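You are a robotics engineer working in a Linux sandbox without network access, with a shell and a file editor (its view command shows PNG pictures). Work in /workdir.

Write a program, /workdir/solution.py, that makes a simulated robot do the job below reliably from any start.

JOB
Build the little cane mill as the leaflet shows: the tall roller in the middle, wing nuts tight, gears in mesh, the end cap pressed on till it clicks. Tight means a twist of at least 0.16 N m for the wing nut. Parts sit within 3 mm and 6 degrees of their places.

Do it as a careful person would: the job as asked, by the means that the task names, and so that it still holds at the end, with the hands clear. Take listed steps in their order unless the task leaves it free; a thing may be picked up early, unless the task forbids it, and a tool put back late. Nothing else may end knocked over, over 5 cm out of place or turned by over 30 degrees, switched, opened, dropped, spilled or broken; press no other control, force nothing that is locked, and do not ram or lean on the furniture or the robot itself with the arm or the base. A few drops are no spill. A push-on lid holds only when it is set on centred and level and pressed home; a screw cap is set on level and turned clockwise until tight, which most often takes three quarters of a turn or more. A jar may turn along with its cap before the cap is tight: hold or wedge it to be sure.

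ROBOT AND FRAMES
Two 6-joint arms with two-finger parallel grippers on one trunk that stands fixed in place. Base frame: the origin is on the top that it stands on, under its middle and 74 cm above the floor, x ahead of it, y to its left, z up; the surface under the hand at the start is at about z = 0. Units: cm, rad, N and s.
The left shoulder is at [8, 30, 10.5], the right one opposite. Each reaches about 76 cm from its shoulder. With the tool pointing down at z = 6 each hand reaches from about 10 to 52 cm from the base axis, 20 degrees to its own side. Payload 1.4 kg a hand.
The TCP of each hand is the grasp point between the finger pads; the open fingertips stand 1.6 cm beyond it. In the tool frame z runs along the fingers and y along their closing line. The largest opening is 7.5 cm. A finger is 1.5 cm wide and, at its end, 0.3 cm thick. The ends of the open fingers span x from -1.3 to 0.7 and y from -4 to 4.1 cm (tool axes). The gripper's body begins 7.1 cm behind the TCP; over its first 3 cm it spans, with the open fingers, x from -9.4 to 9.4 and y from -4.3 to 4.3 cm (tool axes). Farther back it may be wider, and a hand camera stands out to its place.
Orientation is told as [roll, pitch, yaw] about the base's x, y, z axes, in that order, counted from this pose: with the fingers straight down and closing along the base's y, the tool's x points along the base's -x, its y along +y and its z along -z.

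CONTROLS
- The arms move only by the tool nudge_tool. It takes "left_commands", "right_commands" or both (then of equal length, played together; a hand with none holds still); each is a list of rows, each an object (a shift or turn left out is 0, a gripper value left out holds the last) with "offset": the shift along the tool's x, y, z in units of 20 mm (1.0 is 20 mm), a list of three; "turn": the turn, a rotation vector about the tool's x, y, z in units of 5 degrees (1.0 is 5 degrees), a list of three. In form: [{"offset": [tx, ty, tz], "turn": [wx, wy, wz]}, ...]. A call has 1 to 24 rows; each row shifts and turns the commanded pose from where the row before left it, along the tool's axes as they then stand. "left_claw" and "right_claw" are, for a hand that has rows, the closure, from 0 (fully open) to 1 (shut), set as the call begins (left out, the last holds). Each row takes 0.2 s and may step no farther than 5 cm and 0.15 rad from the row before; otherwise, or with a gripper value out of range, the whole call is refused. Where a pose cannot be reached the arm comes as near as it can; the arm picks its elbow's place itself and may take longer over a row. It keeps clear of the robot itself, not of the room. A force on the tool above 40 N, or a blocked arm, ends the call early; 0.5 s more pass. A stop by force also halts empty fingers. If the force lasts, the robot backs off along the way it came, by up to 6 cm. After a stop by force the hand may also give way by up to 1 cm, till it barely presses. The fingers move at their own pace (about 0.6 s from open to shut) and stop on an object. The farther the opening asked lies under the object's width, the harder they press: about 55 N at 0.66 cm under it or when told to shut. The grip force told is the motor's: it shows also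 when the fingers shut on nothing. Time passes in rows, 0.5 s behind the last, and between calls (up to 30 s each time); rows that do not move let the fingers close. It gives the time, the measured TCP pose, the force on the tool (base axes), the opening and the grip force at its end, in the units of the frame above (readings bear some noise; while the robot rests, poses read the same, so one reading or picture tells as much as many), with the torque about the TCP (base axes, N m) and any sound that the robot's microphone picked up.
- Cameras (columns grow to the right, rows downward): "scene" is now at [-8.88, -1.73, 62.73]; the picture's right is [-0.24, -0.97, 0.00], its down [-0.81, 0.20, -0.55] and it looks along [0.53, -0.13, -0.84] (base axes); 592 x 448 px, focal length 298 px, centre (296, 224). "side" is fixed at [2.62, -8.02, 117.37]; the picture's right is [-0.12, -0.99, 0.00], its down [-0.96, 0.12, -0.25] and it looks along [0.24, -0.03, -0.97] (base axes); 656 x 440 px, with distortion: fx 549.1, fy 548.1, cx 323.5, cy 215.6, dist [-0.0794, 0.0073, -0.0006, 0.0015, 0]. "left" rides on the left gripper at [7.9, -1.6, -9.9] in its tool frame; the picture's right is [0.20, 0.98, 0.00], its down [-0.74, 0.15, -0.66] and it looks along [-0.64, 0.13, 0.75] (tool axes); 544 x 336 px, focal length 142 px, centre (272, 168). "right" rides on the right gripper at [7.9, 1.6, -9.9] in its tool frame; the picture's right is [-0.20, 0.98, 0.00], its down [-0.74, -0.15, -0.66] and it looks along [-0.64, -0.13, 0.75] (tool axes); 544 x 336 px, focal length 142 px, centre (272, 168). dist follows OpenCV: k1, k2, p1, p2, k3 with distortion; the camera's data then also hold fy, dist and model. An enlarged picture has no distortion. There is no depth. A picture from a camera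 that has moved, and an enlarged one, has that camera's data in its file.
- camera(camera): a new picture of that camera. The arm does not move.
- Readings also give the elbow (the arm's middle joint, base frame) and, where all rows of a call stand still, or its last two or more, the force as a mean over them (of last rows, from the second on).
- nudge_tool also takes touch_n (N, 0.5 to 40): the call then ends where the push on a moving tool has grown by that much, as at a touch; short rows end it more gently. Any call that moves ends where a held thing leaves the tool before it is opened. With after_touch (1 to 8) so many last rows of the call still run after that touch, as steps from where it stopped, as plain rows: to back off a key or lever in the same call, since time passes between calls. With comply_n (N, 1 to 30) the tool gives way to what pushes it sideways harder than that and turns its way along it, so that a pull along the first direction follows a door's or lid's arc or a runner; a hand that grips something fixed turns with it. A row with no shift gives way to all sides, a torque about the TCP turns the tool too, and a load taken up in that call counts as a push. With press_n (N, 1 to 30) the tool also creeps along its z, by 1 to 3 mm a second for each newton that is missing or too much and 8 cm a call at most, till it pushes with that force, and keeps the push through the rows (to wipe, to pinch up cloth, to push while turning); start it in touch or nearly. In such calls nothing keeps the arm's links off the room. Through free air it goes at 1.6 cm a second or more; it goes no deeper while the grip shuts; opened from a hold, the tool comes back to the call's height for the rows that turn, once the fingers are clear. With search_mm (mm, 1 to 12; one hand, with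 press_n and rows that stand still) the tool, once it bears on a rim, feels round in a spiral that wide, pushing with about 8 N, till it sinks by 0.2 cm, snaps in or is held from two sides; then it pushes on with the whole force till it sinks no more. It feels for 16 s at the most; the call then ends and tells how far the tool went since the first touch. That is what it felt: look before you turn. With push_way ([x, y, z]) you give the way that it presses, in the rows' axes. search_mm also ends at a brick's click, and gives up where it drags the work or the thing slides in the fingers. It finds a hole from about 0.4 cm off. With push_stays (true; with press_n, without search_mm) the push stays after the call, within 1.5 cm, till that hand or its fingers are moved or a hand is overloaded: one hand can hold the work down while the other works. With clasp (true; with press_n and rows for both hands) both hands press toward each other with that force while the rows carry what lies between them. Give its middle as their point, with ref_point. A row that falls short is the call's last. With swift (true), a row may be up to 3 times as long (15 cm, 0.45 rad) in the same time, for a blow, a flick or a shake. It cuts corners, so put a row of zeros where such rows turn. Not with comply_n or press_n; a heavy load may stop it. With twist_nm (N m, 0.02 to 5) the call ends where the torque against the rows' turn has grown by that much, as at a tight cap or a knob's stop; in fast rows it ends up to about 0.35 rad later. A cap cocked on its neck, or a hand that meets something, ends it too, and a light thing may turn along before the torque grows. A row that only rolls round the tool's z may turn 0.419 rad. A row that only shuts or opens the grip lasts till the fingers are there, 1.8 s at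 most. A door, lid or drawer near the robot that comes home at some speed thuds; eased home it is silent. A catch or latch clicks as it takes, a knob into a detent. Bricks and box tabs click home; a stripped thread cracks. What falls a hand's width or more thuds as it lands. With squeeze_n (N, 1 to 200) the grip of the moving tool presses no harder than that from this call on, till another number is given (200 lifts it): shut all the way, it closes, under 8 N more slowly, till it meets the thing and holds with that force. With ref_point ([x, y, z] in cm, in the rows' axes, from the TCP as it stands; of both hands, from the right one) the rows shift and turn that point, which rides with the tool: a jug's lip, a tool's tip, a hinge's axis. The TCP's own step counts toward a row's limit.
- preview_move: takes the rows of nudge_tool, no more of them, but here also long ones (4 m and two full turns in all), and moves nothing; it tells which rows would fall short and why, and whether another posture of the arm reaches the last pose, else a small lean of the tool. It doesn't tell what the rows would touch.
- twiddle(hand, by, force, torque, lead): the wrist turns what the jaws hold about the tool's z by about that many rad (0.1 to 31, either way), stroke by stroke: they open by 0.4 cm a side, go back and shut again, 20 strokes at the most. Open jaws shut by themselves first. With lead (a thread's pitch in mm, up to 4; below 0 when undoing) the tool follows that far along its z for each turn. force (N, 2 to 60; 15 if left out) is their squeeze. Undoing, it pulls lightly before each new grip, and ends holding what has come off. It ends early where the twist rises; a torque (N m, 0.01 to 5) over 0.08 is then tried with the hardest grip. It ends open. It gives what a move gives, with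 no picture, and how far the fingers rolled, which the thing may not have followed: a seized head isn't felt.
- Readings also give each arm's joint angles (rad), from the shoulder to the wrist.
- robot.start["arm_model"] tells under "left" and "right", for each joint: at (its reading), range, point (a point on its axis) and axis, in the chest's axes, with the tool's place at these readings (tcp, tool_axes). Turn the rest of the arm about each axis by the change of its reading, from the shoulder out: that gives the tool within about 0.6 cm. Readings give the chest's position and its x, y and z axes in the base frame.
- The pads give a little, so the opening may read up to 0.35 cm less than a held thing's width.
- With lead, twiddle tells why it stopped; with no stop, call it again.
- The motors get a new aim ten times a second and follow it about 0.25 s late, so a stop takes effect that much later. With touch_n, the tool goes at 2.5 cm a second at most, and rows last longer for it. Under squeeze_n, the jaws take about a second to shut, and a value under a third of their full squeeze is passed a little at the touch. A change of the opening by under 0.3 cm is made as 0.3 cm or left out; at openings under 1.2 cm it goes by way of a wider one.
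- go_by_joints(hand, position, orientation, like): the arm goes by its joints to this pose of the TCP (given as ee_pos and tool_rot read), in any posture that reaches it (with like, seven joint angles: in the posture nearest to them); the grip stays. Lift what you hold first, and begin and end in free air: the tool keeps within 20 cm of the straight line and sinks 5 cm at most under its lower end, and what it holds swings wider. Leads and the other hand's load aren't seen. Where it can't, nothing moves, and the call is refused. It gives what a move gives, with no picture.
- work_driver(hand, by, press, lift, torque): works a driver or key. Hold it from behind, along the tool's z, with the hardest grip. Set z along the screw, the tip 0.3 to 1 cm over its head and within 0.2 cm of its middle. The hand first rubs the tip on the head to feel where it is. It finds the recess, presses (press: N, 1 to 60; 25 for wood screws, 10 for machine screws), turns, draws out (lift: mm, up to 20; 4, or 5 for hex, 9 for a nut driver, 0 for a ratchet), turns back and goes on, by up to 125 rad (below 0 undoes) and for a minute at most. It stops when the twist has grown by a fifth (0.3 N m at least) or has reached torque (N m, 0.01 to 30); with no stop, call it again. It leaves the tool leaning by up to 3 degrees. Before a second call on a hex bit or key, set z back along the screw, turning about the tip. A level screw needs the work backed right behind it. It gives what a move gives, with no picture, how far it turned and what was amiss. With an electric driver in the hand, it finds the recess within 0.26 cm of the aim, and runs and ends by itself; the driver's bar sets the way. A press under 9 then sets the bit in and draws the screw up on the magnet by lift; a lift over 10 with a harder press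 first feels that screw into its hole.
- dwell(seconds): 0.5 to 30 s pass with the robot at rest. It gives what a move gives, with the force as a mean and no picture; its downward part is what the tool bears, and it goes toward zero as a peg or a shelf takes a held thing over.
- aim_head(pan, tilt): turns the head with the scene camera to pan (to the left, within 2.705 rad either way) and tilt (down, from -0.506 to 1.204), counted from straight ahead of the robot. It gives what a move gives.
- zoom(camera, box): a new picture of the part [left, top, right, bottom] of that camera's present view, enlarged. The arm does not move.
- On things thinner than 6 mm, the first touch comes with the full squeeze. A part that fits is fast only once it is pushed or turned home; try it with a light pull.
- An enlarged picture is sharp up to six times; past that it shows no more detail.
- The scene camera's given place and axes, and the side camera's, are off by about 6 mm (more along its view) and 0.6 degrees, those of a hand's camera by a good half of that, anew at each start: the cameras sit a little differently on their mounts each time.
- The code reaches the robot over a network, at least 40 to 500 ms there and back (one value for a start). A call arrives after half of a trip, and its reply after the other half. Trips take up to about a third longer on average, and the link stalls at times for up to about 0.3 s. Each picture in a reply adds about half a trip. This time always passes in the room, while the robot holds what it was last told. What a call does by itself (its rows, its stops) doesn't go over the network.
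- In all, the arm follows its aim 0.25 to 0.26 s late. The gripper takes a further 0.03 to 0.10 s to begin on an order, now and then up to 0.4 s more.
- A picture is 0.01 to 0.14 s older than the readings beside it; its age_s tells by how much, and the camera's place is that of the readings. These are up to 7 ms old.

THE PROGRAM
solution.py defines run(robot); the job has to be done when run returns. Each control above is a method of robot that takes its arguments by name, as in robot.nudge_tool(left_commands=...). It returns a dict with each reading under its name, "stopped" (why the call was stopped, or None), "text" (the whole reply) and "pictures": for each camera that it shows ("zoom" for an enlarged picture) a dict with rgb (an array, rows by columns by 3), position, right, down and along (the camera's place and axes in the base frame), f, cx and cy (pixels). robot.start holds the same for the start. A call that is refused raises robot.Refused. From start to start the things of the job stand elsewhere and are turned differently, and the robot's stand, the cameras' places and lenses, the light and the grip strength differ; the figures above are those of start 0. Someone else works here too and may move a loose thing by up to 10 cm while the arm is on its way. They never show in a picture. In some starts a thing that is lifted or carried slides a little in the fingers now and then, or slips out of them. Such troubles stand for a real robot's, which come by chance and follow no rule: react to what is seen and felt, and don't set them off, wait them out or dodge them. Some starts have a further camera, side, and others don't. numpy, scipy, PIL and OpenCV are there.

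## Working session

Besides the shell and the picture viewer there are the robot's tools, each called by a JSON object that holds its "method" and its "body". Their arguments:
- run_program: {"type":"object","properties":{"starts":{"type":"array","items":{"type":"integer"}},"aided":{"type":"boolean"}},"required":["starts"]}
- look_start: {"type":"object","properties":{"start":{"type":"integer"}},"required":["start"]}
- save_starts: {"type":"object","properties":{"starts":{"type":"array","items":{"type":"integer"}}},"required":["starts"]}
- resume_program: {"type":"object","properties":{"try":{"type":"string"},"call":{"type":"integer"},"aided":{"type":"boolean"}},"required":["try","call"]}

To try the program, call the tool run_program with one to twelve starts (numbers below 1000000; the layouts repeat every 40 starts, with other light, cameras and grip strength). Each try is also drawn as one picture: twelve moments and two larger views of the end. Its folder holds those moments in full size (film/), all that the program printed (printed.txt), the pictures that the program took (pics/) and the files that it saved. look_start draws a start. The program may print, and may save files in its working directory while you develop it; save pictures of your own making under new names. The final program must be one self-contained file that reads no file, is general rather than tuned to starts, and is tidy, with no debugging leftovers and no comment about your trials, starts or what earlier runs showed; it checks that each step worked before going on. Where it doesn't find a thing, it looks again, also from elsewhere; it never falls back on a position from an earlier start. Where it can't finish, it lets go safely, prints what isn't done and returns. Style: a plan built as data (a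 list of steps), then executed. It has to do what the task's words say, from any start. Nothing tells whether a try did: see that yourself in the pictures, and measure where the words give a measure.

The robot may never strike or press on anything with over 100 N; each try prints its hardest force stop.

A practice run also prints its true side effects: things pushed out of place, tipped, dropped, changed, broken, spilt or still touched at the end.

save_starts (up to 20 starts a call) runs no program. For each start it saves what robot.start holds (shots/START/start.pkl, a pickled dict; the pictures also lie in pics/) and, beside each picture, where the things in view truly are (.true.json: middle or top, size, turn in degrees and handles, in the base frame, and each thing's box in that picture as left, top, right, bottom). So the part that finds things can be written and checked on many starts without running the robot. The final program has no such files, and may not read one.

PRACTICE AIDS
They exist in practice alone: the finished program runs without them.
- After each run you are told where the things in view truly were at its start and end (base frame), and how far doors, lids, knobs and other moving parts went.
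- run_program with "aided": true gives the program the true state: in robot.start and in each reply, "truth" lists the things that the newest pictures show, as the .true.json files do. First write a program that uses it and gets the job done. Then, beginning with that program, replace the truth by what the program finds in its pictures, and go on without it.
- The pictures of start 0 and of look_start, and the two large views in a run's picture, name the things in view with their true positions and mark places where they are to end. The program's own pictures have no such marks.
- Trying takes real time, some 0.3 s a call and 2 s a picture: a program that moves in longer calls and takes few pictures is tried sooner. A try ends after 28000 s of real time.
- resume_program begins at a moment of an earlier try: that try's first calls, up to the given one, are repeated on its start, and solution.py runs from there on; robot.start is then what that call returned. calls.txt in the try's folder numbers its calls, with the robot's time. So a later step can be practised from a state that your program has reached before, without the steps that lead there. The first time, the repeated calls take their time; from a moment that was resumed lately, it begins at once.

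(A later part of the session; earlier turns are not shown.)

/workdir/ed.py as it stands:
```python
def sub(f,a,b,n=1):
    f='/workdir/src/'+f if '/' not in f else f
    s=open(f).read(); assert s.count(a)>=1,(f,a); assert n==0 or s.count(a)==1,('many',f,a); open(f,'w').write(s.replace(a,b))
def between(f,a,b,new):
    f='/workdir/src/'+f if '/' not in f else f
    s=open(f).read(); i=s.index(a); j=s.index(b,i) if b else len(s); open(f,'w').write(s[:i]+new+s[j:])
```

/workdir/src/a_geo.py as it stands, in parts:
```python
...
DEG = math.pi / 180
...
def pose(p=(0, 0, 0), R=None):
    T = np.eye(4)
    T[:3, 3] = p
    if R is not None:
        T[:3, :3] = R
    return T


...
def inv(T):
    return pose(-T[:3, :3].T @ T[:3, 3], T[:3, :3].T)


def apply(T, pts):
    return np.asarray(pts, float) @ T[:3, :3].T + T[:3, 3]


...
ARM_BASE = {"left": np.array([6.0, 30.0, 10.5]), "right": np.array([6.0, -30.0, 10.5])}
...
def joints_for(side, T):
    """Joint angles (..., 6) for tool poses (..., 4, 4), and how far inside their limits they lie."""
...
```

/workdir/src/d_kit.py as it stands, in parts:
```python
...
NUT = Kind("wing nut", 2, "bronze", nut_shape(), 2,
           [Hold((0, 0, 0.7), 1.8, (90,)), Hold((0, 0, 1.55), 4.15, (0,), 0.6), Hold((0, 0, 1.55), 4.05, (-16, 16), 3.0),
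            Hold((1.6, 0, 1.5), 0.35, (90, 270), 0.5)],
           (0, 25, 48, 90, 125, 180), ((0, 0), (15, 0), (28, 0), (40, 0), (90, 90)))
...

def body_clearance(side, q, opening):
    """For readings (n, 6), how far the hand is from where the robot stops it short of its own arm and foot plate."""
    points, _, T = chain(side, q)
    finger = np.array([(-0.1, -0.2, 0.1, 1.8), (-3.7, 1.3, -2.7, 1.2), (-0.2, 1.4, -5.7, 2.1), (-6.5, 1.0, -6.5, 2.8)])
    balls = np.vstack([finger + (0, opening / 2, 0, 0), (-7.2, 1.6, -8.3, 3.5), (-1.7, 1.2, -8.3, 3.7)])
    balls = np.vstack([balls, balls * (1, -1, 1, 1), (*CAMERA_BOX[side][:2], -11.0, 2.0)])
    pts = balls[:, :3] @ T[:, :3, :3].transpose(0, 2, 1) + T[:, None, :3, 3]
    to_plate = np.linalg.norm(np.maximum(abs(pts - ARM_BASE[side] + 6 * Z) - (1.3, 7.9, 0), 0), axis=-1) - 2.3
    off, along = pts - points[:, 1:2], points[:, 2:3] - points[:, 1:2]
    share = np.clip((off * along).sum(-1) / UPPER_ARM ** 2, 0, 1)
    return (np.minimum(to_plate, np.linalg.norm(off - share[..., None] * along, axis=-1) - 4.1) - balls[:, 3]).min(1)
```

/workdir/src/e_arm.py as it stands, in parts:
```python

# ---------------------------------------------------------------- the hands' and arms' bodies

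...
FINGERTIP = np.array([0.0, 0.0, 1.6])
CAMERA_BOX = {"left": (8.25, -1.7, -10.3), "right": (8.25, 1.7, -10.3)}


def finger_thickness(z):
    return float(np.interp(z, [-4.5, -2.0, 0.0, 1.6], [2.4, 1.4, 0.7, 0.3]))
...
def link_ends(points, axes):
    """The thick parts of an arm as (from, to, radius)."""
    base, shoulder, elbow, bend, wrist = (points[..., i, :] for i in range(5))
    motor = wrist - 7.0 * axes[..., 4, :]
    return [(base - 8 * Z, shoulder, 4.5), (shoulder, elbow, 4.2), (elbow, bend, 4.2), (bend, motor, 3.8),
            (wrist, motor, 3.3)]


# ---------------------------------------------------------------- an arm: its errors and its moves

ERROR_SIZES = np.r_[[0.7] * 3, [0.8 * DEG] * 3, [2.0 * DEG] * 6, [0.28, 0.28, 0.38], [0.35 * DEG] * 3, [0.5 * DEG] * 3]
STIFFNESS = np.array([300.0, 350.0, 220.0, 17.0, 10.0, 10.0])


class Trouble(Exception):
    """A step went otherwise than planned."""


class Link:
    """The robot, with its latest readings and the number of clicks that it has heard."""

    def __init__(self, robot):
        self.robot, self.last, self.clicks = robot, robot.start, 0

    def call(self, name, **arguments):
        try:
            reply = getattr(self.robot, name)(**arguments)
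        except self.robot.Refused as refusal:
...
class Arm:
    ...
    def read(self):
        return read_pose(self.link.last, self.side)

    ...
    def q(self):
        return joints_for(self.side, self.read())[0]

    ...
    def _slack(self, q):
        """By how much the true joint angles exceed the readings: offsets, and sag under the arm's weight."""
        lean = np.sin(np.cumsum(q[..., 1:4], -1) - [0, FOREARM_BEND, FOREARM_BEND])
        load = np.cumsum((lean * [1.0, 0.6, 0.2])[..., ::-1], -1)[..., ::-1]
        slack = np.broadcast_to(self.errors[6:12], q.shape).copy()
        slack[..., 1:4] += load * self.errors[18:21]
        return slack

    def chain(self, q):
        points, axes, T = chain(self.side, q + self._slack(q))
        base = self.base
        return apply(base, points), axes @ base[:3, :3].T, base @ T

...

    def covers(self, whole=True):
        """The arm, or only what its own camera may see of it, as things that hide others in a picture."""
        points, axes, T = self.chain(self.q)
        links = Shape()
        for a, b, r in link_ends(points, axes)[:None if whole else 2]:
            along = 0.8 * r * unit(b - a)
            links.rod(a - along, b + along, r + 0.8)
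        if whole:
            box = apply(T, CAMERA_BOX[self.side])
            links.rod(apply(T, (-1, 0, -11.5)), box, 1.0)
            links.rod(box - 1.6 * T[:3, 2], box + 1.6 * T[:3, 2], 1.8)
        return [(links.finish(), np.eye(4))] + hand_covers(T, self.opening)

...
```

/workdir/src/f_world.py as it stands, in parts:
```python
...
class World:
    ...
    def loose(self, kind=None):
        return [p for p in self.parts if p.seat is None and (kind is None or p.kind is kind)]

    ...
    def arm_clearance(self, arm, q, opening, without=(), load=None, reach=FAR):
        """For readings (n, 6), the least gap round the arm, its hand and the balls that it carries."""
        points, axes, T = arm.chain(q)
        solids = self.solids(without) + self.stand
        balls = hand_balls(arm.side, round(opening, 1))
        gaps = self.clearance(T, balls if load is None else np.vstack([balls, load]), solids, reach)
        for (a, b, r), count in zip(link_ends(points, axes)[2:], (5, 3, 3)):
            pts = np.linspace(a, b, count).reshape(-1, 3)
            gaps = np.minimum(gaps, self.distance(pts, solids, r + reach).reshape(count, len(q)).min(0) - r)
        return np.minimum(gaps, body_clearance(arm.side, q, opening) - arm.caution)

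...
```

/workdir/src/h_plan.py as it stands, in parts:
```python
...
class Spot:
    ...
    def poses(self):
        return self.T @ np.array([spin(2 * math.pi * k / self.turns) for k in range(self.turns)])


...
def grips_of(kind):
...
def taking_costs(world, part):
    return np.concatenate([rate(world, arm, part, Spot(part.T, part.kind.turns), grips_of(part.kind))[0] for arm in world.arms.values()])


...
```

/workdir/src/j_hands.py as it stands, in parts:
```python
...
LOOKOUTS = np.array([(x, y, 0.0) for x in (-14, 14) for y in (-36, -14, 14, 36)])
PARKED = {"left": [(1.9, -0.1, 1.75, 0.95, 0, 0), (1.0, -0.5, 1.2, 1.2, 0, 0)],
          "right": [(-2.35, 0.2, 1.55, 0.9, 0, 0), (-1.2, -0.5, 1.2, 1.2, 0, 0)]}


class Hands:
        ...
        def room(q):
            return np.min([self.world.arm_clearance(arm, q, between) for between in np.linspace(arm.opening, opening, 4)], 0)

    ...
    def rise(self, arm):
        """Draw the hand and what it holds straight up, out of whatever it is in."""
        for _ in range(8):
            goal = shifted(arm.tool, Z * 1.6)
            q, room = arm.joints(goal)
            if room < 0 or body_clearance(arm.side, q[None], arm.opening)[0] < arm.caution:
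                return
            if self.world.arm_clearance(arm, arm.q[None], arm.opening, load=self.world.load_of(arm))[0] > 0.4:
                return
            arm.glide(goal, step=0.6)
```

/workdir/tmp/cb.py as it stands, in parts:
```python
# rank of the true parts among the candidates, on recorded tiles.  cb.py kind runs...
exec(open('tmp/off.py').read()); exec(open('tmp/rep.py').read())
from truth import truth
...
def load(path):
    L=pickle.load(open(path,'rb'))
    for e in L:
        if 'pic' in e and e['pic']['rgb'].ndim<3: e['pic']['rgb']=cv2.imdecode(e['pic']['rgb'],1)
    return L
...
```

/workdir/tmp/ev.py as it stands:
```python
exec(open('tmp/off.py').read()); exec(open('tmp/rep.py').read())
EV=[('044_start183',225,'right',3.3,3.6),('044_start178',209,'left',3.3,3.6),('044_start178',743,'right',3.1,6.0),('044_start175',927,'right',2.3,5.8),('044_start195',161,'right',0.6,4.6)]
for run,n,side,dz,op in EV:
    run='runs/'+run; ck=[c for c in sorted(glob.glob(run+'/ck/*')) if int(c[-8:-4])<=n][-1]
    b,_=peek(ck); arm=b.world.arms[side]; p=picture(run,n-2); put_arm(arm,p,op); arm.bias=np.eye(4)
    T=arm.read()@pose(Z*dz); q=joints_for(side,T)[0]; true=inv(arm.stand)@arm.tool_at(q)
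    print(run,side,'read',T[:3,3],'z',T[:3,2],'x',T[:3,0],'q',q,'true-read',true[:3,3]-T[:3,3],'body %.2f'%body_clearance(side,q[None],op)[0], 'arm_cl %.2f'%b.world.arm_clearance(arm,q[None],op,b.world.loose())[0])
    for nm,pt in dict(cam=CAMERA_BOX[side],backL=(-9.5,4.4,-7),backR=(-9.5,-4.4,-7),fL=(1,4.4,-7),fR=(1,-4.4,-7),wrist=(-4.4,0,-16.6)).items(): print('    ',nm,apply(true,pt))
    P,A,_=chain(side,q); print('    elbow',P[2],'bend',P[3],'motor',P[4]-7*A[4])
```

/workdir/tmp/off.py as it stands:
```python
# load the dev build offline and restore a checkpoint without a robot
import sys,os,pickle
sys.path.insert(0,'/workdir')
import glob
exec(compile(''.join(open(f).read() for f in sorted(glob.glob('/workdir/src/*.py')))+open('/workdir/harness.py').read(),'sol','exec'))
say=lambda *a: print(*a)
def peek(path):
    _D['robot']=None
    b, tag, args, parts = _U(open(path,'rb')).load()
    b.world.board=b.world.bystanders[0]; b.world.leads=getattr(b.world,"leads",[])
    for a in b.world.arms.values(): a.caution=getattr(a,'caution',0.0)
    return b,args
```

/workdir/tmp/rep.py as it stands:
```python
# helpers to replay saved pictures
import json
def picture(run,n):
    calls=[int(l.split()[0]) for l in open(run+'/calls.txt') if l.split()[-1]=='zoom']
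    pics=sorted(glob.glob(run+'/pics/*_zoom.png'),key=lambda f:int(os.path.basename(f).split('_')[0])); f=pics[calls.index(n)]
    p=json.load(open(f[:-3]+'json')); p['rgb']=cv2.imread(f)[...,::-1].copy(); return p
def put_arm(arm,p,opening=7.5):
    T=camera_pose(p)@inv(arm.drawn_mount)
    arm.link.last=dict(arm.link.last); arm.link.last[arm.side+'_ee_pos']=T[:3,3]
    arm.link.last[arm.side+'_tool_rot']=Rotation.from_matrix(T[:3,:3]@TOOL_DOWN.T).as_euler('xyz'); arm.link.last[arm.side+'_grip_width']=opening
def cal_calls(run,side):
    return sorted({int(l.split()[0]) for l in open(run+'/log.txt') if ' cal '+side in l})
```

```bash
cd /workdir && export OMP_NUM_THREADS=1 OPENBLAS_NUM_THREADS=1 && cat tmp/why.py tmp/sc2.py tmp/mc.py; python3 tmp/why.py runs/044_start194/ck/0805.pkl "wing nut" | tail -30; ls runs/044_start194/dbg | tail -12
```

```text
# why a loose part can't be taken: why.py world kindname [before-step-index]
exec(open('tmp/off.py').read())
def why(w,p,spot,side):
    g=grips_of(p.kind); arm=w.arms[side]; places=spot.poses(); tools=(places[:,None]@g.poses).reshape(-1,4,4)
    W=np.tile(g.widths,len(places)); lean=np.degrees(np.arccos(-tools[:,2,2]))
    al=np.flatnonzero((tools[:,2,2]<.2)&(abs(tools[:,2,1])<.6))
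    def show(tag): print('   ',side,tag,len(al),{float(x):(int((W[al]==x).sum()),int(lean[al][W[al]==x].min()),int(lean[al][W[al]==x].max())) for x in np.unique(W[al])})
    S=[pose(Z*h)@tools for h,_ in spot.way]+[tools@pose(-Z*APPROACH)]
    for k,T in enumerate(S): al=al[arm.joints(T[al])[1]>.07]
    show('ik')
    sols=[('ground',[])]+[('fix%d'%i,[f]) for i,f in enumerate(w.bystanders+[(FOOT_SHAPE,w.mill)])]+[(q.kind.name+str(q.middle.round()),[(q.kind.solid,q.T)]) for q in w.parts if q is not p]+[('self',None)]
    for tag,sol in sols:
        n0=len(al)
        for T in S:
            gp=np.zeros(len(al))
            for x in np.unique(W[al]):
                m=W[al]==x; o=round(x+LEAST_PLAY,1); gp[m]=w.clearance(T[al[m]],hand_balls(side,o),sol) if sol is not None else w.arm_clearance(arm,arm.joints(T[al[m]])[0],o,[p])
            al=al[gp>.1]
        if len(al)<n0: show(tag)
if __name__=='__main__':
  for f,name in zip(sys.argv[1::2],sys.argv[2::2]):
    b,_=peek(f); w=b.world
    for s in PLAN:
        if s.kind.name==name: break
        if w.loose(s.kind) and s.skill!='tighten': p=w.loose(s.kind)[0]; p.T=p.seat=b.seat_of(s)
    for p in w.loose(s.kind):
        pass
        p.T=levelled(p.kind,p.T); print(f,name,p.middle,'axis',p.T[:3,2],'leaflet',w.bystanders[1][1][:2,3],'%.0f'%(heading(w.bystanders[1][1][:3,0])/DEG),'stand',w.stand[0][1][:2,3])
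        for side in w.arms: why(w,p,Spot(p.T,p.kind.turns),side)
exec(open('tmp/off.py').read())
OK,BAD=pickle.load(open('tmp/self.pkl','rb')); A=np.vstack([OK,BAD[:,:7]]); sign=np.r_[np.ones(len(OK)),-np.ones(len(BAD))]
P,AX,T=chain('right',A[:,:6]); O=A[:,6]; B=ARM_BASE['right']
nf,nb=int(sys.argv[1]),int(sys.argv[2]); rng=np.random.default_rng(int(sys.argv[3]))
def parts(p):
    f=p[:4*nf].reshape(nf,4); h=p[4*nf:4*(nf+nb)].reshape(nb,4); c=p[4*(nf+nb):4*(nf+nb)+4]; g=p[4*(nf+nb)+4:]
    return f,h,c,g
def model(p,full=False):
    f,h,c,g=parts(p)
    F=np.repeat(f[None],len(A),0); F[:,:,1]+=O[:,None]/2; L=np.concatenate([F,np.repeat(h[None],len(A),0)],1)
    L=np.concatenate([L,L*(1,-1,1,1),np.repeat(c[None,None],len(A),0)],1)
    pts=L[...,:3]@T[:,:3,:3].transpose(0,2,1)+T[:,None,:3,3]
    d1=np.linalg.norm(np.maximum(abs(pts-B-(g[0],0,g[1]))-(g[2],g[3],0),0),axis=-1)-g[4]
    off,al=pts-P[:,1:2],P[:,2:3]-P[:,1:2]; s=np.clip((off*al).sum(-1)/UPPER_ARM**2,0,1)
    d2=np.linalg.norm(off-s[...,None]*al,axis=-1)-g[5]
    across=AX[:,None,1]; s=np.clip((off*across).sum(-1),-g[6],g[6]); d3=np.linalg.norm(off-s[...,None]*across,axis=-1)-g[7]
    o=pts-B; d4=np.hypot(np.hypot(o[...,0],o[...,1]),np.maximum(o[...,2]-g[8],0))-g[9]
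    D=np.stack([d1,d2,d3,d4],-1)-L[...,3:]
    return D if full else D.min((1,2))
f0=np.array([(0.3,0.3,0.3,1.2),(-2.8,0.3,-2.5,2.3),(0,1,-5.5,2.4),(-7,1,-5,2.4),(-4,1,-5,2.4)])[:nf]; h0=np.array([(-7.8,2.5,-6.9,3.0),(-2.2,1,-7.6,4.3),(0,2.5,-7,2.3)])[:nb]
p0=np.r_[f0.ravel(),h0.ravel(),8.25,1.7,-11.8,2.9, 0,-6,1.05,7.7,2.2, 3.4, 1.5,3.4, -3,3.5]
def res(p):
    m=model(p)*sign
    return np.r_[np.maximum(0.12-m,0), 0.15*np.maximum(m-0.5,0)*(np.arange(len(m))>=len(OK)), 0.08*(p-p0)]
best=None
for k in range(6):
    s=optimize.least_squares(res,(p0 if best is None else best.x)+rng.normal(0,.5,len(p0))*(k>0),loss='soft_l1',f_scale=0.4,max_nfev=30)
    if best is None or s.cost<best.cost: best=s
m=model(best.x); print(nf,nb,'cost %.1f'%best.cost,'ok',np.percentile(m[sign>0],[1,5,25,50]),'bad',np.percentile(m[sign<0],[50,75,95,99,100]))
for x in parts(best.x): print(x.round(1).tolist())
D=model(best.x,True)[sign<0]; i=D.reshape(len(D),-1).argmin(1); print('body',np.bincount(i%4),'ball',np.bincount(i//4))
# how often a nut near the right arm's base can be taken
exec(open('tmp/off.py').read())
def lying(h,s):
    R=rot(Z*h)@rot(X*90*DEG)@rot(Z*s*20*DEG); return R
def run_(f,n,tag=''):
    b,_=peek(f); w=b.world; w.parts=w.seated(); w.bystanders=w.bystanders[:2]; S=w.stand[0][1]; rng=np.random.default_rng(0); out=[]
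    while len(out)<n:
        lie=len(out)%2; xy=apply(S,(rng.uniform(11,22),rng.uniform(-46,-14),0))[:2]; R=lying(rng.uniform(0,7),rng.choice([-1,1])) if lie else rot(Z*rng.uniform(0,7))
        T=resting(NUT,R,xy); sk=apply(T,NUT.skin)
        if abs(sk[:,2].min()-ground(xy))>.02 or xy[0]<-16: continue
        p=Part(NUT,T); w.parts.append(p)
        c=[rate(w,a,p,Spot(T,2),grips_of(NUT))[0]+grips_of(NUT).costs for a in w.arms.values()]; w.parts.pop()
        d=np.linalg.norm(apply(inv(S),p.middle)[:2]-(6,-30)); out.append((lie,d,min(map(np.min,c)),np.isfinite(c[0]).sum(),np.isfinite(c[1]).sum(),xy[0]))
    out=np.array(out)
    for lie in(0,1):
        print(tag,'lying' if lie else 'upright',end=' ')
        for lo,hi in((8,11),(11,13),(13,15),(15,18),(18,30)):
            o=out[(out[:,0]==lie)&(out[:,1]>=lo)&(out[:,1]<hi)]; print('d%d-%d: %d/%d (L %d)'%(lo,hi,np.isfinite(o[:,2]).sum(),len(o),(o[:,3]>0).sum()),end='  ')
        print()
if __name__=='__main__':
    for tag in ('now','flats','flats+high'):
        if tag=='flats': NUT.holds.append(Hold((0,0,0.7),1.65,(67.5,112.5),0.3))
        if tag=='flats+high': NUT.holds.append(Hold((0,0,1.8),4.1,(0,-16,16),1.5))
        grips_of.cache_clear(); print(len(grips_of(NUT).costs))
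        run_(sys.argv[1],400,tag)
runs/044_start194/ck/0805.pkl wing nut [-15.51 -35.03  -0.31] axis [-0.99  0.12 -0.08] leaflet [21.36 -0.01] -0 stand [-28.28   7.06]
    left ik 0 {}
    right ik 213 {4.05: (81, 3, 70), 4.15: (132, 19, 61)}
    right ground 30 {4.05: (30, 3, 34)}
    right end cap[ -6. -40.   1.] 28 {4.05: (28, 3, 34)}
    right self 11 {4.05: (11, 3, 15)}
0729_held.jpg
0733_held.jpg
0738_held.jpg
0748_held.jpg
0756_held.jpg
0802_held.jpg
0811_sight.jpg
0821_sight.jpg
0861_sight.jpg
0901_sight.jpg
0941_sight.jpg
0981_sight.jpg
```

```bash
cd /workdir && export OMP_NUM_THREADS=1 OPENBLAS_NUM_THREADS=1 && cat > tmp/t.py <<'E'
exec(open('tmp/off.py').read())
b,_=peek('runs/044_start194/ck/0805.pkl'); w=b.world; p=w.loose(NUT)[0]; print(p.T)
c=taking_costs(w,p); g=grips_of(NUT); n=len(g.costs); print(n,np.flatnonzero(np.isfinite(c)),c[np.isfinite(c)])
for i in np.flatnonzero(np.isfinite(c)): print(g.poses[i%n][:3,3],g.poses[i%n][:3,2],g.poses[i%n][:3,1])
import glob
for f in sorted(glob.glob('tmp/worlds/*.pkl'))+[sorted(glob.glob(d+'/ck/*'))[1] for d in sorted(glob.glob('runs/04[24]_*'))]:
    b,_=peek(f)
    for p in b.world.loose(NUT):
        if p.tilt>60*DEG: print(f,p.middle,'tilt %.0f'%(p.tilt/DEG),'wing z %.0f'%(math.asin(p.T[2,0])/DEG))
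E
python3 tmp/t.py
```

```text
[[  0.09   0.12  -0.99 -14.47]
 [  0.94   0.32   0.12 -35.16]
 [  0.33  -0.94  -0.08  -0.23]
 [  0.     0.     0.     1.  ]]
951 [1728 1729 1730 1731 1732 1733 1734 1735 1736 1737 1738] [0.75 1.8  0.68 1.27 0.65 1.03 0.7  1.26 0.78 1.64 0.89]
[ 0.37 -1.29  1.71] [-0.27  0.96 -0.09] [0.96 0.28 0.  ]
[ 0.3  -1.04  1.77] [-0.27  0.96 -0.09] [0.96 0.28 0.  ]
[ 0.37 -1.3   1.6 ] [-0.28  0.96 -0.  ] [ 0.96  0.28 -0.  ]
[ 0.3  -1.06  1.67] [-0.28  0.96 -0.  ] [ 0.96  0.28 -0.  ]
[ 0.37 -1.3   1.48] [-0.27  0.96  0.09] [0.96 0.28 0.  ]
[ 0.3  -1.06  1.57] [-0.27  0.96  0.09] [0.96 0.28 0.  ]
[ 0.37 -1.29  1.36] [-0.27  0.95  0.17] [0.96 0.28 0.  ]
[ 0.3  -1.06  1.48] [-0.27  0.95  0.17] [0.96 0.28 0.  ]
[ 0.36 -1.26  1.24] [-0.27  0.93  0.26] [0.96 0.28 0.  ]
[ 0.3  -1.05  1.38] [-0.27  0.93  0.26] [0.96 0.28 0.  ]
[ 0.35 -1.23  1.13] [-0.26  0.9   0.34] [0.96 0.28 0.  ]
tmp/worlds/45.pkl [-15.4   -0.42  -0.5 ] tilt 126 wing z 0
tmp/worlds/46.pkl [-15.34 -40.7   -0.49] tilt 127 wing z 1
tmp/worlds/53.pkl [-15.55 -23.21  -0.31] tilt 93 wing z -13
runs/042_start125/ck/0096.pkl [-15.42  -0.42  -0.54] tilt 126 wing z -0
runs/042_start126/ck/0095.pkl [-15.33 -40.72  -0.46] tilt 126 wing z 0
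runs/042_start133/ck/0097.pkl [-15.53 -23.25  -0.4 ] tilt 90 wing z -18
runs/042_start135/ck/0104.pkl [-15.4  -11.05  -0.47] tilt 90 wing z 18
runs/044_start166/ck/0098.pkl [-15.34 -40.71  -0.49] tilt 126 wing z 1
runs/044_start173/ck/0118.pkl [-15.54 -23.23  -0.37] tilt 93 wing z -19
runs/044_start175/ck/0105.pkl [-15.4  -11.04  -0.46] tilt 90 wing z 18
runs/044_start194/ck/0098.pkl [-15.51 -35.03  -0.31] tilt 95 wing z 19
```

View /workdir/runs/044_start194/dbg/0811_sight.jpg

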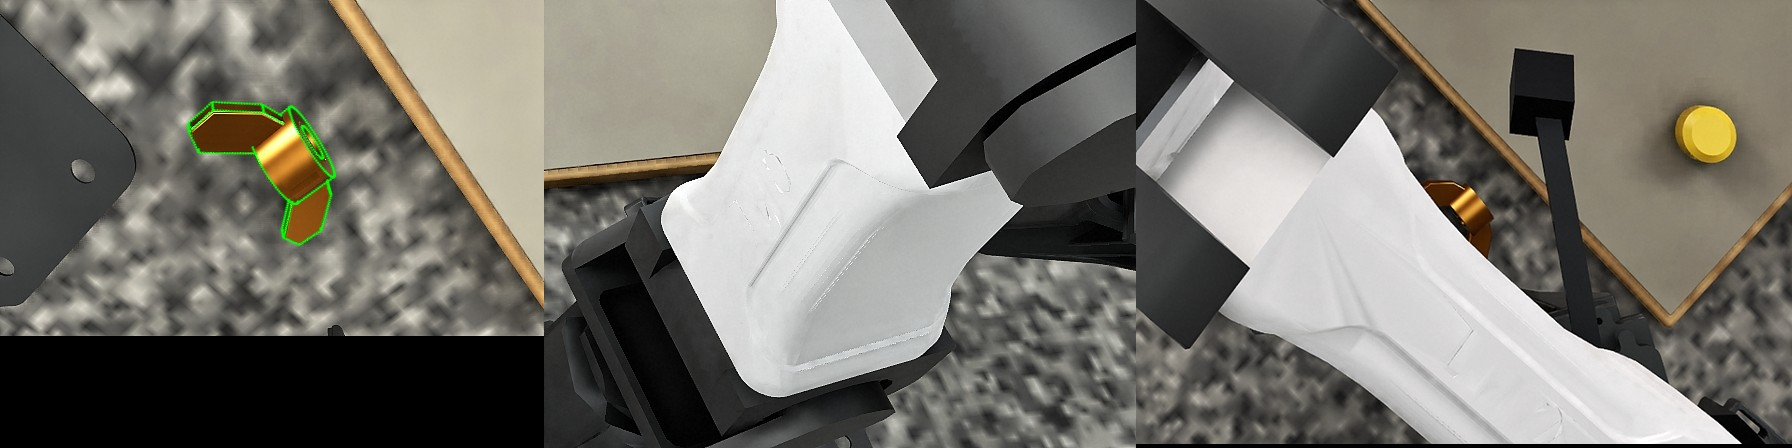

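```bash
cd /workdir && export OMP_NUM_THREADS=1 OPENBLAS_NUM_THREADS=1 && python3 - <<'E'
from ed import *
between('d_kit.py','def body_clearance(','# ---------------------------------------------------------------- the hands\' and arms\' bodies','')
sub('d_kit.py','''CAMERA_BOX = {"left": (8.25, -1.7, -10.3), "right": (8.25, 1.7, -10.3)}
''','''CAMERA_BOX = {"left": (8.25, -1.7, -10.3), "right": (8.25, 1.7, -10.3)}
PARKED = {"left": [(1.9, -0.1, 1.75, 0.95, 0, 0), (1.0, -0.5, 1.2, 1.2, 0, 0)],
          "right": [(-2.35, 0.2, 1.55, 0.9, 0, 0), (-1.2, -0.5, 1.2, 1.2, 0, 0)]}
''')
sub('j_hands.py','''PARKED = {"left": [(1.9, -0.1, 1.75, 0.95, 0, 0), (1.0, -0.5, 1.2, 1.2, 0, 0)],
          "right": [(-2.35, 0.2, 1.55, 0.9, 0, 0), (-1.2, -0.5, 1.2, 1.2, 0, 0)]}
''','')
open('src/d_kit.py','a').write('''

def line_distance(pts, a, b):
    off, along = pts - a, b - a
    share = np.clip((off * along).sum(-1) / (along * along).sum(-1), 0, 1)
    return np.linalg.norm(off - share[..., None] * along, axis=-1)


def body_clearance(side, q, opening):
    """For joint angles (n, 6), how far the hand keeps from its own arm, the foot plates and the other, parked arm."""
    points, axes, T = chain(side, q)
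    finger = np.array([(-0.1, -0.2, 0.1, 1.8), (-3.7, 1.3, -2.7, 1.2), (-0.2, 1.4, -5.7, 2.1), (-6.5, 1.0, -6.5, 2.8)])
    balls = np.vstack([finger + (0, opening / 2, 0, 0), (-7.2, 1.6, -8.3, 3.5), (-1.7, 1.2, -8.3, 3.7)])
    balls = np.vstack([balls, balls * (1, -1, 1, 1), (*CAMERA_BOX[side][:2], -11.0, 2.0)])
    pts = balls[:, :3] @ T[:, :3, :3].transpose(0, 2, 1) + T[:, None, :3, 3]
    other = "left" if side == "right" else "right"
    shoulder, elbow, parked = points[:, 1:2], points[:, 2:3], chain(other, PARKED[other][0])[0]
    gaps = [np.linalg.norm(np.maximum(abs(pts - base + 6 * Z) - (1.3, 7.9, 0), 0), axis=-1) - 2.3 for base in ARM_BASE.values()]
    gaps += [line_distance(pts, shoulder, elbow) - 4.1, line_distance(pts, parked[1], parked[2]) - 5.2]
    gaps = np.min(gaps, 0) - balls[:, 3]
    to_shoulder = np.linalg.norm(pts[:, -1] - shoulder[:, 0], axis=-1) - 7.4
    wrist = np.stack([points[:, 3], points[:, 4], points[:, 4] - 7.0 * axes[:, 4]], 1)
    return np.column_stack([gaps, to_shoulder, line_distance(wrist, parked[1], parked[2]) - 9.0]).min(1)
''')
sub('e_arm.py','''    def covers(self, whole=True):''','''    def room(self, q, opening):
        """How far the hand keeps from the robot itself, both truly and by the readings that the robot guards it by."""
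        return np.min([body_clearance(self.side, angles, opening) for angles in (q, q + self._slack(q))], 0) - self.caution

    def covers(self, whole=True):''')
sub('f_world.py',"return np.minimum(gaps, body_clearance(arm.side, q, opening) - arm.caution)","return np.minimum(gaps, arm.room(q, opening))")
sub('j_hands.py',"if room < 0 or body_clearance(arm.side, q[None], arm.opening)[0] < arm.caution:","if room < 0 or arm.room(q[None], arm.opening)[0] < 0:")
E
tail -c 300 src/c_fit.py >/dev/null; grep -n -B6 "the hands' and arms' bodies" src/d_kit.py
cat >> tmp/ev.py <<'E'
    print('   NEW read %.2f true %.2f'%(body_clearance(side,q[None],op)[0],body_clearance(side,(q+arm._slack(q))[None],op)[0]), 'slack',arm._slack(q)/DEG)
OK,BAD=pickle.load(open('tmp/self.pkl','rb'))
for A in (OK,BAD):
    m=np.array([body_clearance('right',a[None,:6],a[6])[0] for a in A[::max(1,len(A)//1500)]]); print(len(A),np.percentile(m,[1,5,25,50,75,95,99,100]))
E
python3 tmp/ev.py | grep -v "^     \|elbow"
```

```text
runs/044_start183 right read [10.86 -9.64  4.15] z [ 0.42  0.32 -0.85] x [0.75 0.41 0.52] q [ 1.96 -0.45  2.71  0.72  0.54 -1.75] true-read [ 0.75 -2.15 -1.24] body 0.48 arm_cl 0.48
   NEW read 0.48 true -0.69 slack [-0.78  0.42  0.71  2.33 -1.9   0.47]
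runs/044_start178 left read [10.02  8.56  3.9 ] z [ 0.38 -0.3  -0.88] x [ 0.73 -0.48  0.48] q [-1.94 -0.4   2.67  0.72 -0.48  1.83] true-read [ 2.86  1.47 -0.78] body 1.38 arm_cl 1.37
   NEW read 1.38 true 0.47 slack [-0.31  0.23  0.2   3.12 -0.81 -4.43]
runs/044_start178 right read [ 20.12 -42.3    4.7 ] z [ 0.36 -0.1  -0.93] x [-0.91  0.18 -0.38] q [-0.76 -0.49  2.5   0.79 -0.18 -0.53] true-read [ 0.77  0.48 -0.5 ] body 0.88 arm_cl 0.88
   NEW read 0.88 true -0.14 slack [0.25 0.05 0.05 2.29 1.18 3.27]
runs/044_start175 right read [ 15.91 -23.33   3.77] z [ 0.24  0.06 -0.97] x [-0.96 -0.11 -0.25] q [ 0.54 -0.7   2.61  0.99  0.07  0.42] true-read [-0.3   0.91 -0.12] body 0.44 arm_cl 0.44
   NEW read 0.44 true 1.00 slack [ 0.15  0.31 -0.48 -0.23 -0.16  2.2 ]
runs/044_start195 right read [11.17 18.91  7.35] z [ 0.16  0.33 -0.93] x [-0.47 -0.8  -0.36] q [1.47 0.72 1.05 1.01 0.12 0.41] true-read [ 0.64 -0.61 -1.25] body 19.80 arm_cl 1.61
   NEW read 19.80 true 19.51 slack [ 0.17  1.26 -0.01  1.22  0.08  0.37]
1195 [-0.94 -0.56 -0.14  0.12  0.38  0.91  1.66  2.17]
1180 [-1.47 -1.13 -0.72 -0.47 -0.21  0.16  0.4   0.71]Traceback (most recent call last):
  File "<stdin>", line 2, in <module>
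  File "/workdir/ed.py", line 6, in between
    s=open(f).read(); i=s.index(a); j=s.index(b,i) if b else len(s); open(f,'w').write(s[:i]+new+s[j:])
                                      ~~~~~~~^^^^^
ValueError: substring not found
```

```bash
cd /workdir && export OMP_NUM_THREADS=1 OPENBLAS_NUM_THREADS=1 && python3 - <<'E'
from ed import *
between('d_kit.py','\n\ndef body_clearance(',None,'')
sub('e_arm.py','''CAMERA_BOX = {"left": (8.25, -1.7, -10.3), "right": (8.25, 1.7, -10.3)}
''','''CAMERA_BOX = {"left": (8.25, -1.7, -10.3), "right": (8.25, 1.7, -10.3)}
PARKED = {"left": [(1.9, -0.1, 1.75, 0.95, 0, 0), (1.0, -0.5, 1.2, 1.2, 0, 0)],
          "right": [(-2.35, 0.2, 1.55, 0.9, 0, 0), (-1.2, -0.5, 1.2, 1.2, 0, 0)]}
''')
sub('j_hands.py','''PARKED = {"left": [(1.9, -0.1, 1.75, 0.95, 0, 0), (1.0, -0.5, 1.2, 1.2, 0, 0)],
          "right": [(-2.35, 0.2, 1.55, 0.9, 0, 0), (-1.2, -0.5, 1.2, 1.2, 0, 0)]}
''','')
sub('e_arm.py','''            (wrist, motor, 3.3)]
''','''            (wrist, motor, 3.3)]


def line_distance(pts, a, b):
    off, along = pts - a, b - a
    share = np.clip((off * along).sum(-1) / (along * along).sum(-1), 0, 1)
    return np.linalg.norm(off - share[..., None] * along, axis=-1)


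def body_clearance(side, points, axes, T, opening):
    """For postures of an arm in the base frame, how far its hand keeps from that arm, the foot plates and the parked arm."""
    finger = np.array([(-0.1, -0.2, 0.1, 1.8), (-3.7, 1.3, -2.7, 1.2), (-0.2, 1.4, -5.7, 2.1), (-6.5, 1.0, -6.5, 2.8)])
    balls = np.vstack([finger + (0, opening / 2, 0, 0), (-7.2, 1.6, -8.3, 3.5), (-1.7, 1.2, -8.3, 3.7)])
    balls = np.vstack([balls, balls * (1, -1, 1, 1), (*CAMERA_BOX[side][:2], -11.0, 2.0)])
    pts = balls[:, :3] @ T[:, :3, :3].transpose(0, 2, 1) + T[:, None, :3, 3]
    other = "left" if side == "right" else "right"
    shoulder, elbow, parked = points[:, 1:2], points[:, 2:3], chain(other, PARKED[other][0])[0][1:3]
    gaps = [np.linalg.norm(np.maximum(abs(pts - base + 6 * Z) - (1.3, 7.9, 0), 0), axis=-1) - 2.3 for base in ARM_BASE.values()]
    gaps = np.min(gaps + [line_distance(pts, shoulder, elbow) - 4.1, line_distance(pts, *parked) - 5.2], 0) - balls[:, 3]
    wrist = np.stack([points[:, 3], points[:, 4], points[:, 4] - 7.0 * axes[:, 4]], 1)
    return np.hstack([gaps, np.linalg.norm(pts[:, -1:] - shoulder, axis=-1) - 7.4, line_distance(wrist, *parked) - 9.0]).min(1)
''')
sub('e_arm.py','''    def covers(self, whole=True):''','''    def room(self, q, opening):
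        """How far the hand keeps from the robot itself: truly, and by the readings, which the robot's own guard goes by."""
        (points, axes, T), back = self.chain(q), inv(self.stand)
        truly = body_clearance(self.side, apply(back, points), axes @ back[:3, :3].T, back @ T, opening) + 0.2
        return np.minimum(truly, body_clearance(self.side, *chain(self.side, q), opening)) - self.caution

    def covers(self, whole=True):''')
sub('f_world.py',"return np.minimum(gaps, body_clearance(arm.side, q, opening) - arm.caution)","return np.minimum(gaps, arm.room(q, opening))")
sub('j_hands.py',"if room < 0 or body_clearance(arm.side, q[None], arm.opening)[0] < arm.caution:","if room < 0 or arm.room(q[None], arm.opening)[0] < 0:")
E
cat > tmp/ev.py <<'E'
exec(open('tmp/off.py').read()); exec(open('tmp/rep.py').read())
EV=[('044_start183',225,'right',3.3,3.6),('044_start178',209,'left',3.3,3.6),('044_start178',743,'right',3.1,6.0),('044_start175',927,'right',2.3,5.8),('044_start195',161,'right',0.6,4.6)]
for run,n,side,dz,op in EV:
    run='runs/'+run; ck=[c for c in sorted(glob.glob(run+'/ck/*')) if int(c[-8:-4])<=n][-1]
    b,_=peek(ck); arm=b.world.arms[side]; p=picture(run,n-2); put_arm(arm,p,op); arm.bias=np.eye(4)
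    out=[]
    for d in (0,dz,4.0):
        T=arm.read()@pose(Z*d); q=joints_for(side,T)[0][None]
        (points, axes, T), back = arm.chain(q), inv(arm.stand)
        out.append('read %.2f true %.2f'%(body_clearance(side,*chain(side,q),op)[0], body_clearance(side, apply(back, points), axes @ back[:3, :3].T, back @ T, op)[0]))
    print(run,side,out)
OK,BAD=pickle.load(open('tmp/self.pkl','rb'))
for A in (OK,BAD):
    m=np.array([body_clearance('right',*chain('right',a[None,:6]),a[6])[0] for a in A[::max(1,len(A)//1500)]]); print(len(A),np.percentile(m,[1,5,25,50,75,95,99,100]))
E
python3 tmp/ev.py
```

```text
runs/044_start183 right ['read 1.21 true -0.62', 'read 0.48 true -1.55', 'read 0.56 true -1.48']
runs/044_start178 left ['read 2.14 true 0.72', 'read 1.38 true 0.10', 'read 1.43 true 0.08']
runs/044_start178 right ['read 0.19 true -0.49', 'read -0.42 true -1.44', 'read -0.34 true -1.44']
runs/044_start175 right ['read 0.26 true 0.74', 'read -0.78 true -0.25', 'read -1.11 true -0.57']
runs/044_start195 right ['read -0.23 true -0.09', 'read -0.27 true -0.11', 'read -1.29 true -0.14']
1195 [-1.18 -0.79 -0.26  0.05  0.3   0.75  1.31  2.17]
1180 [-1.95 -1.35 -0.81 -0.54 -0.28  0.07  0.31  0.71]
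```

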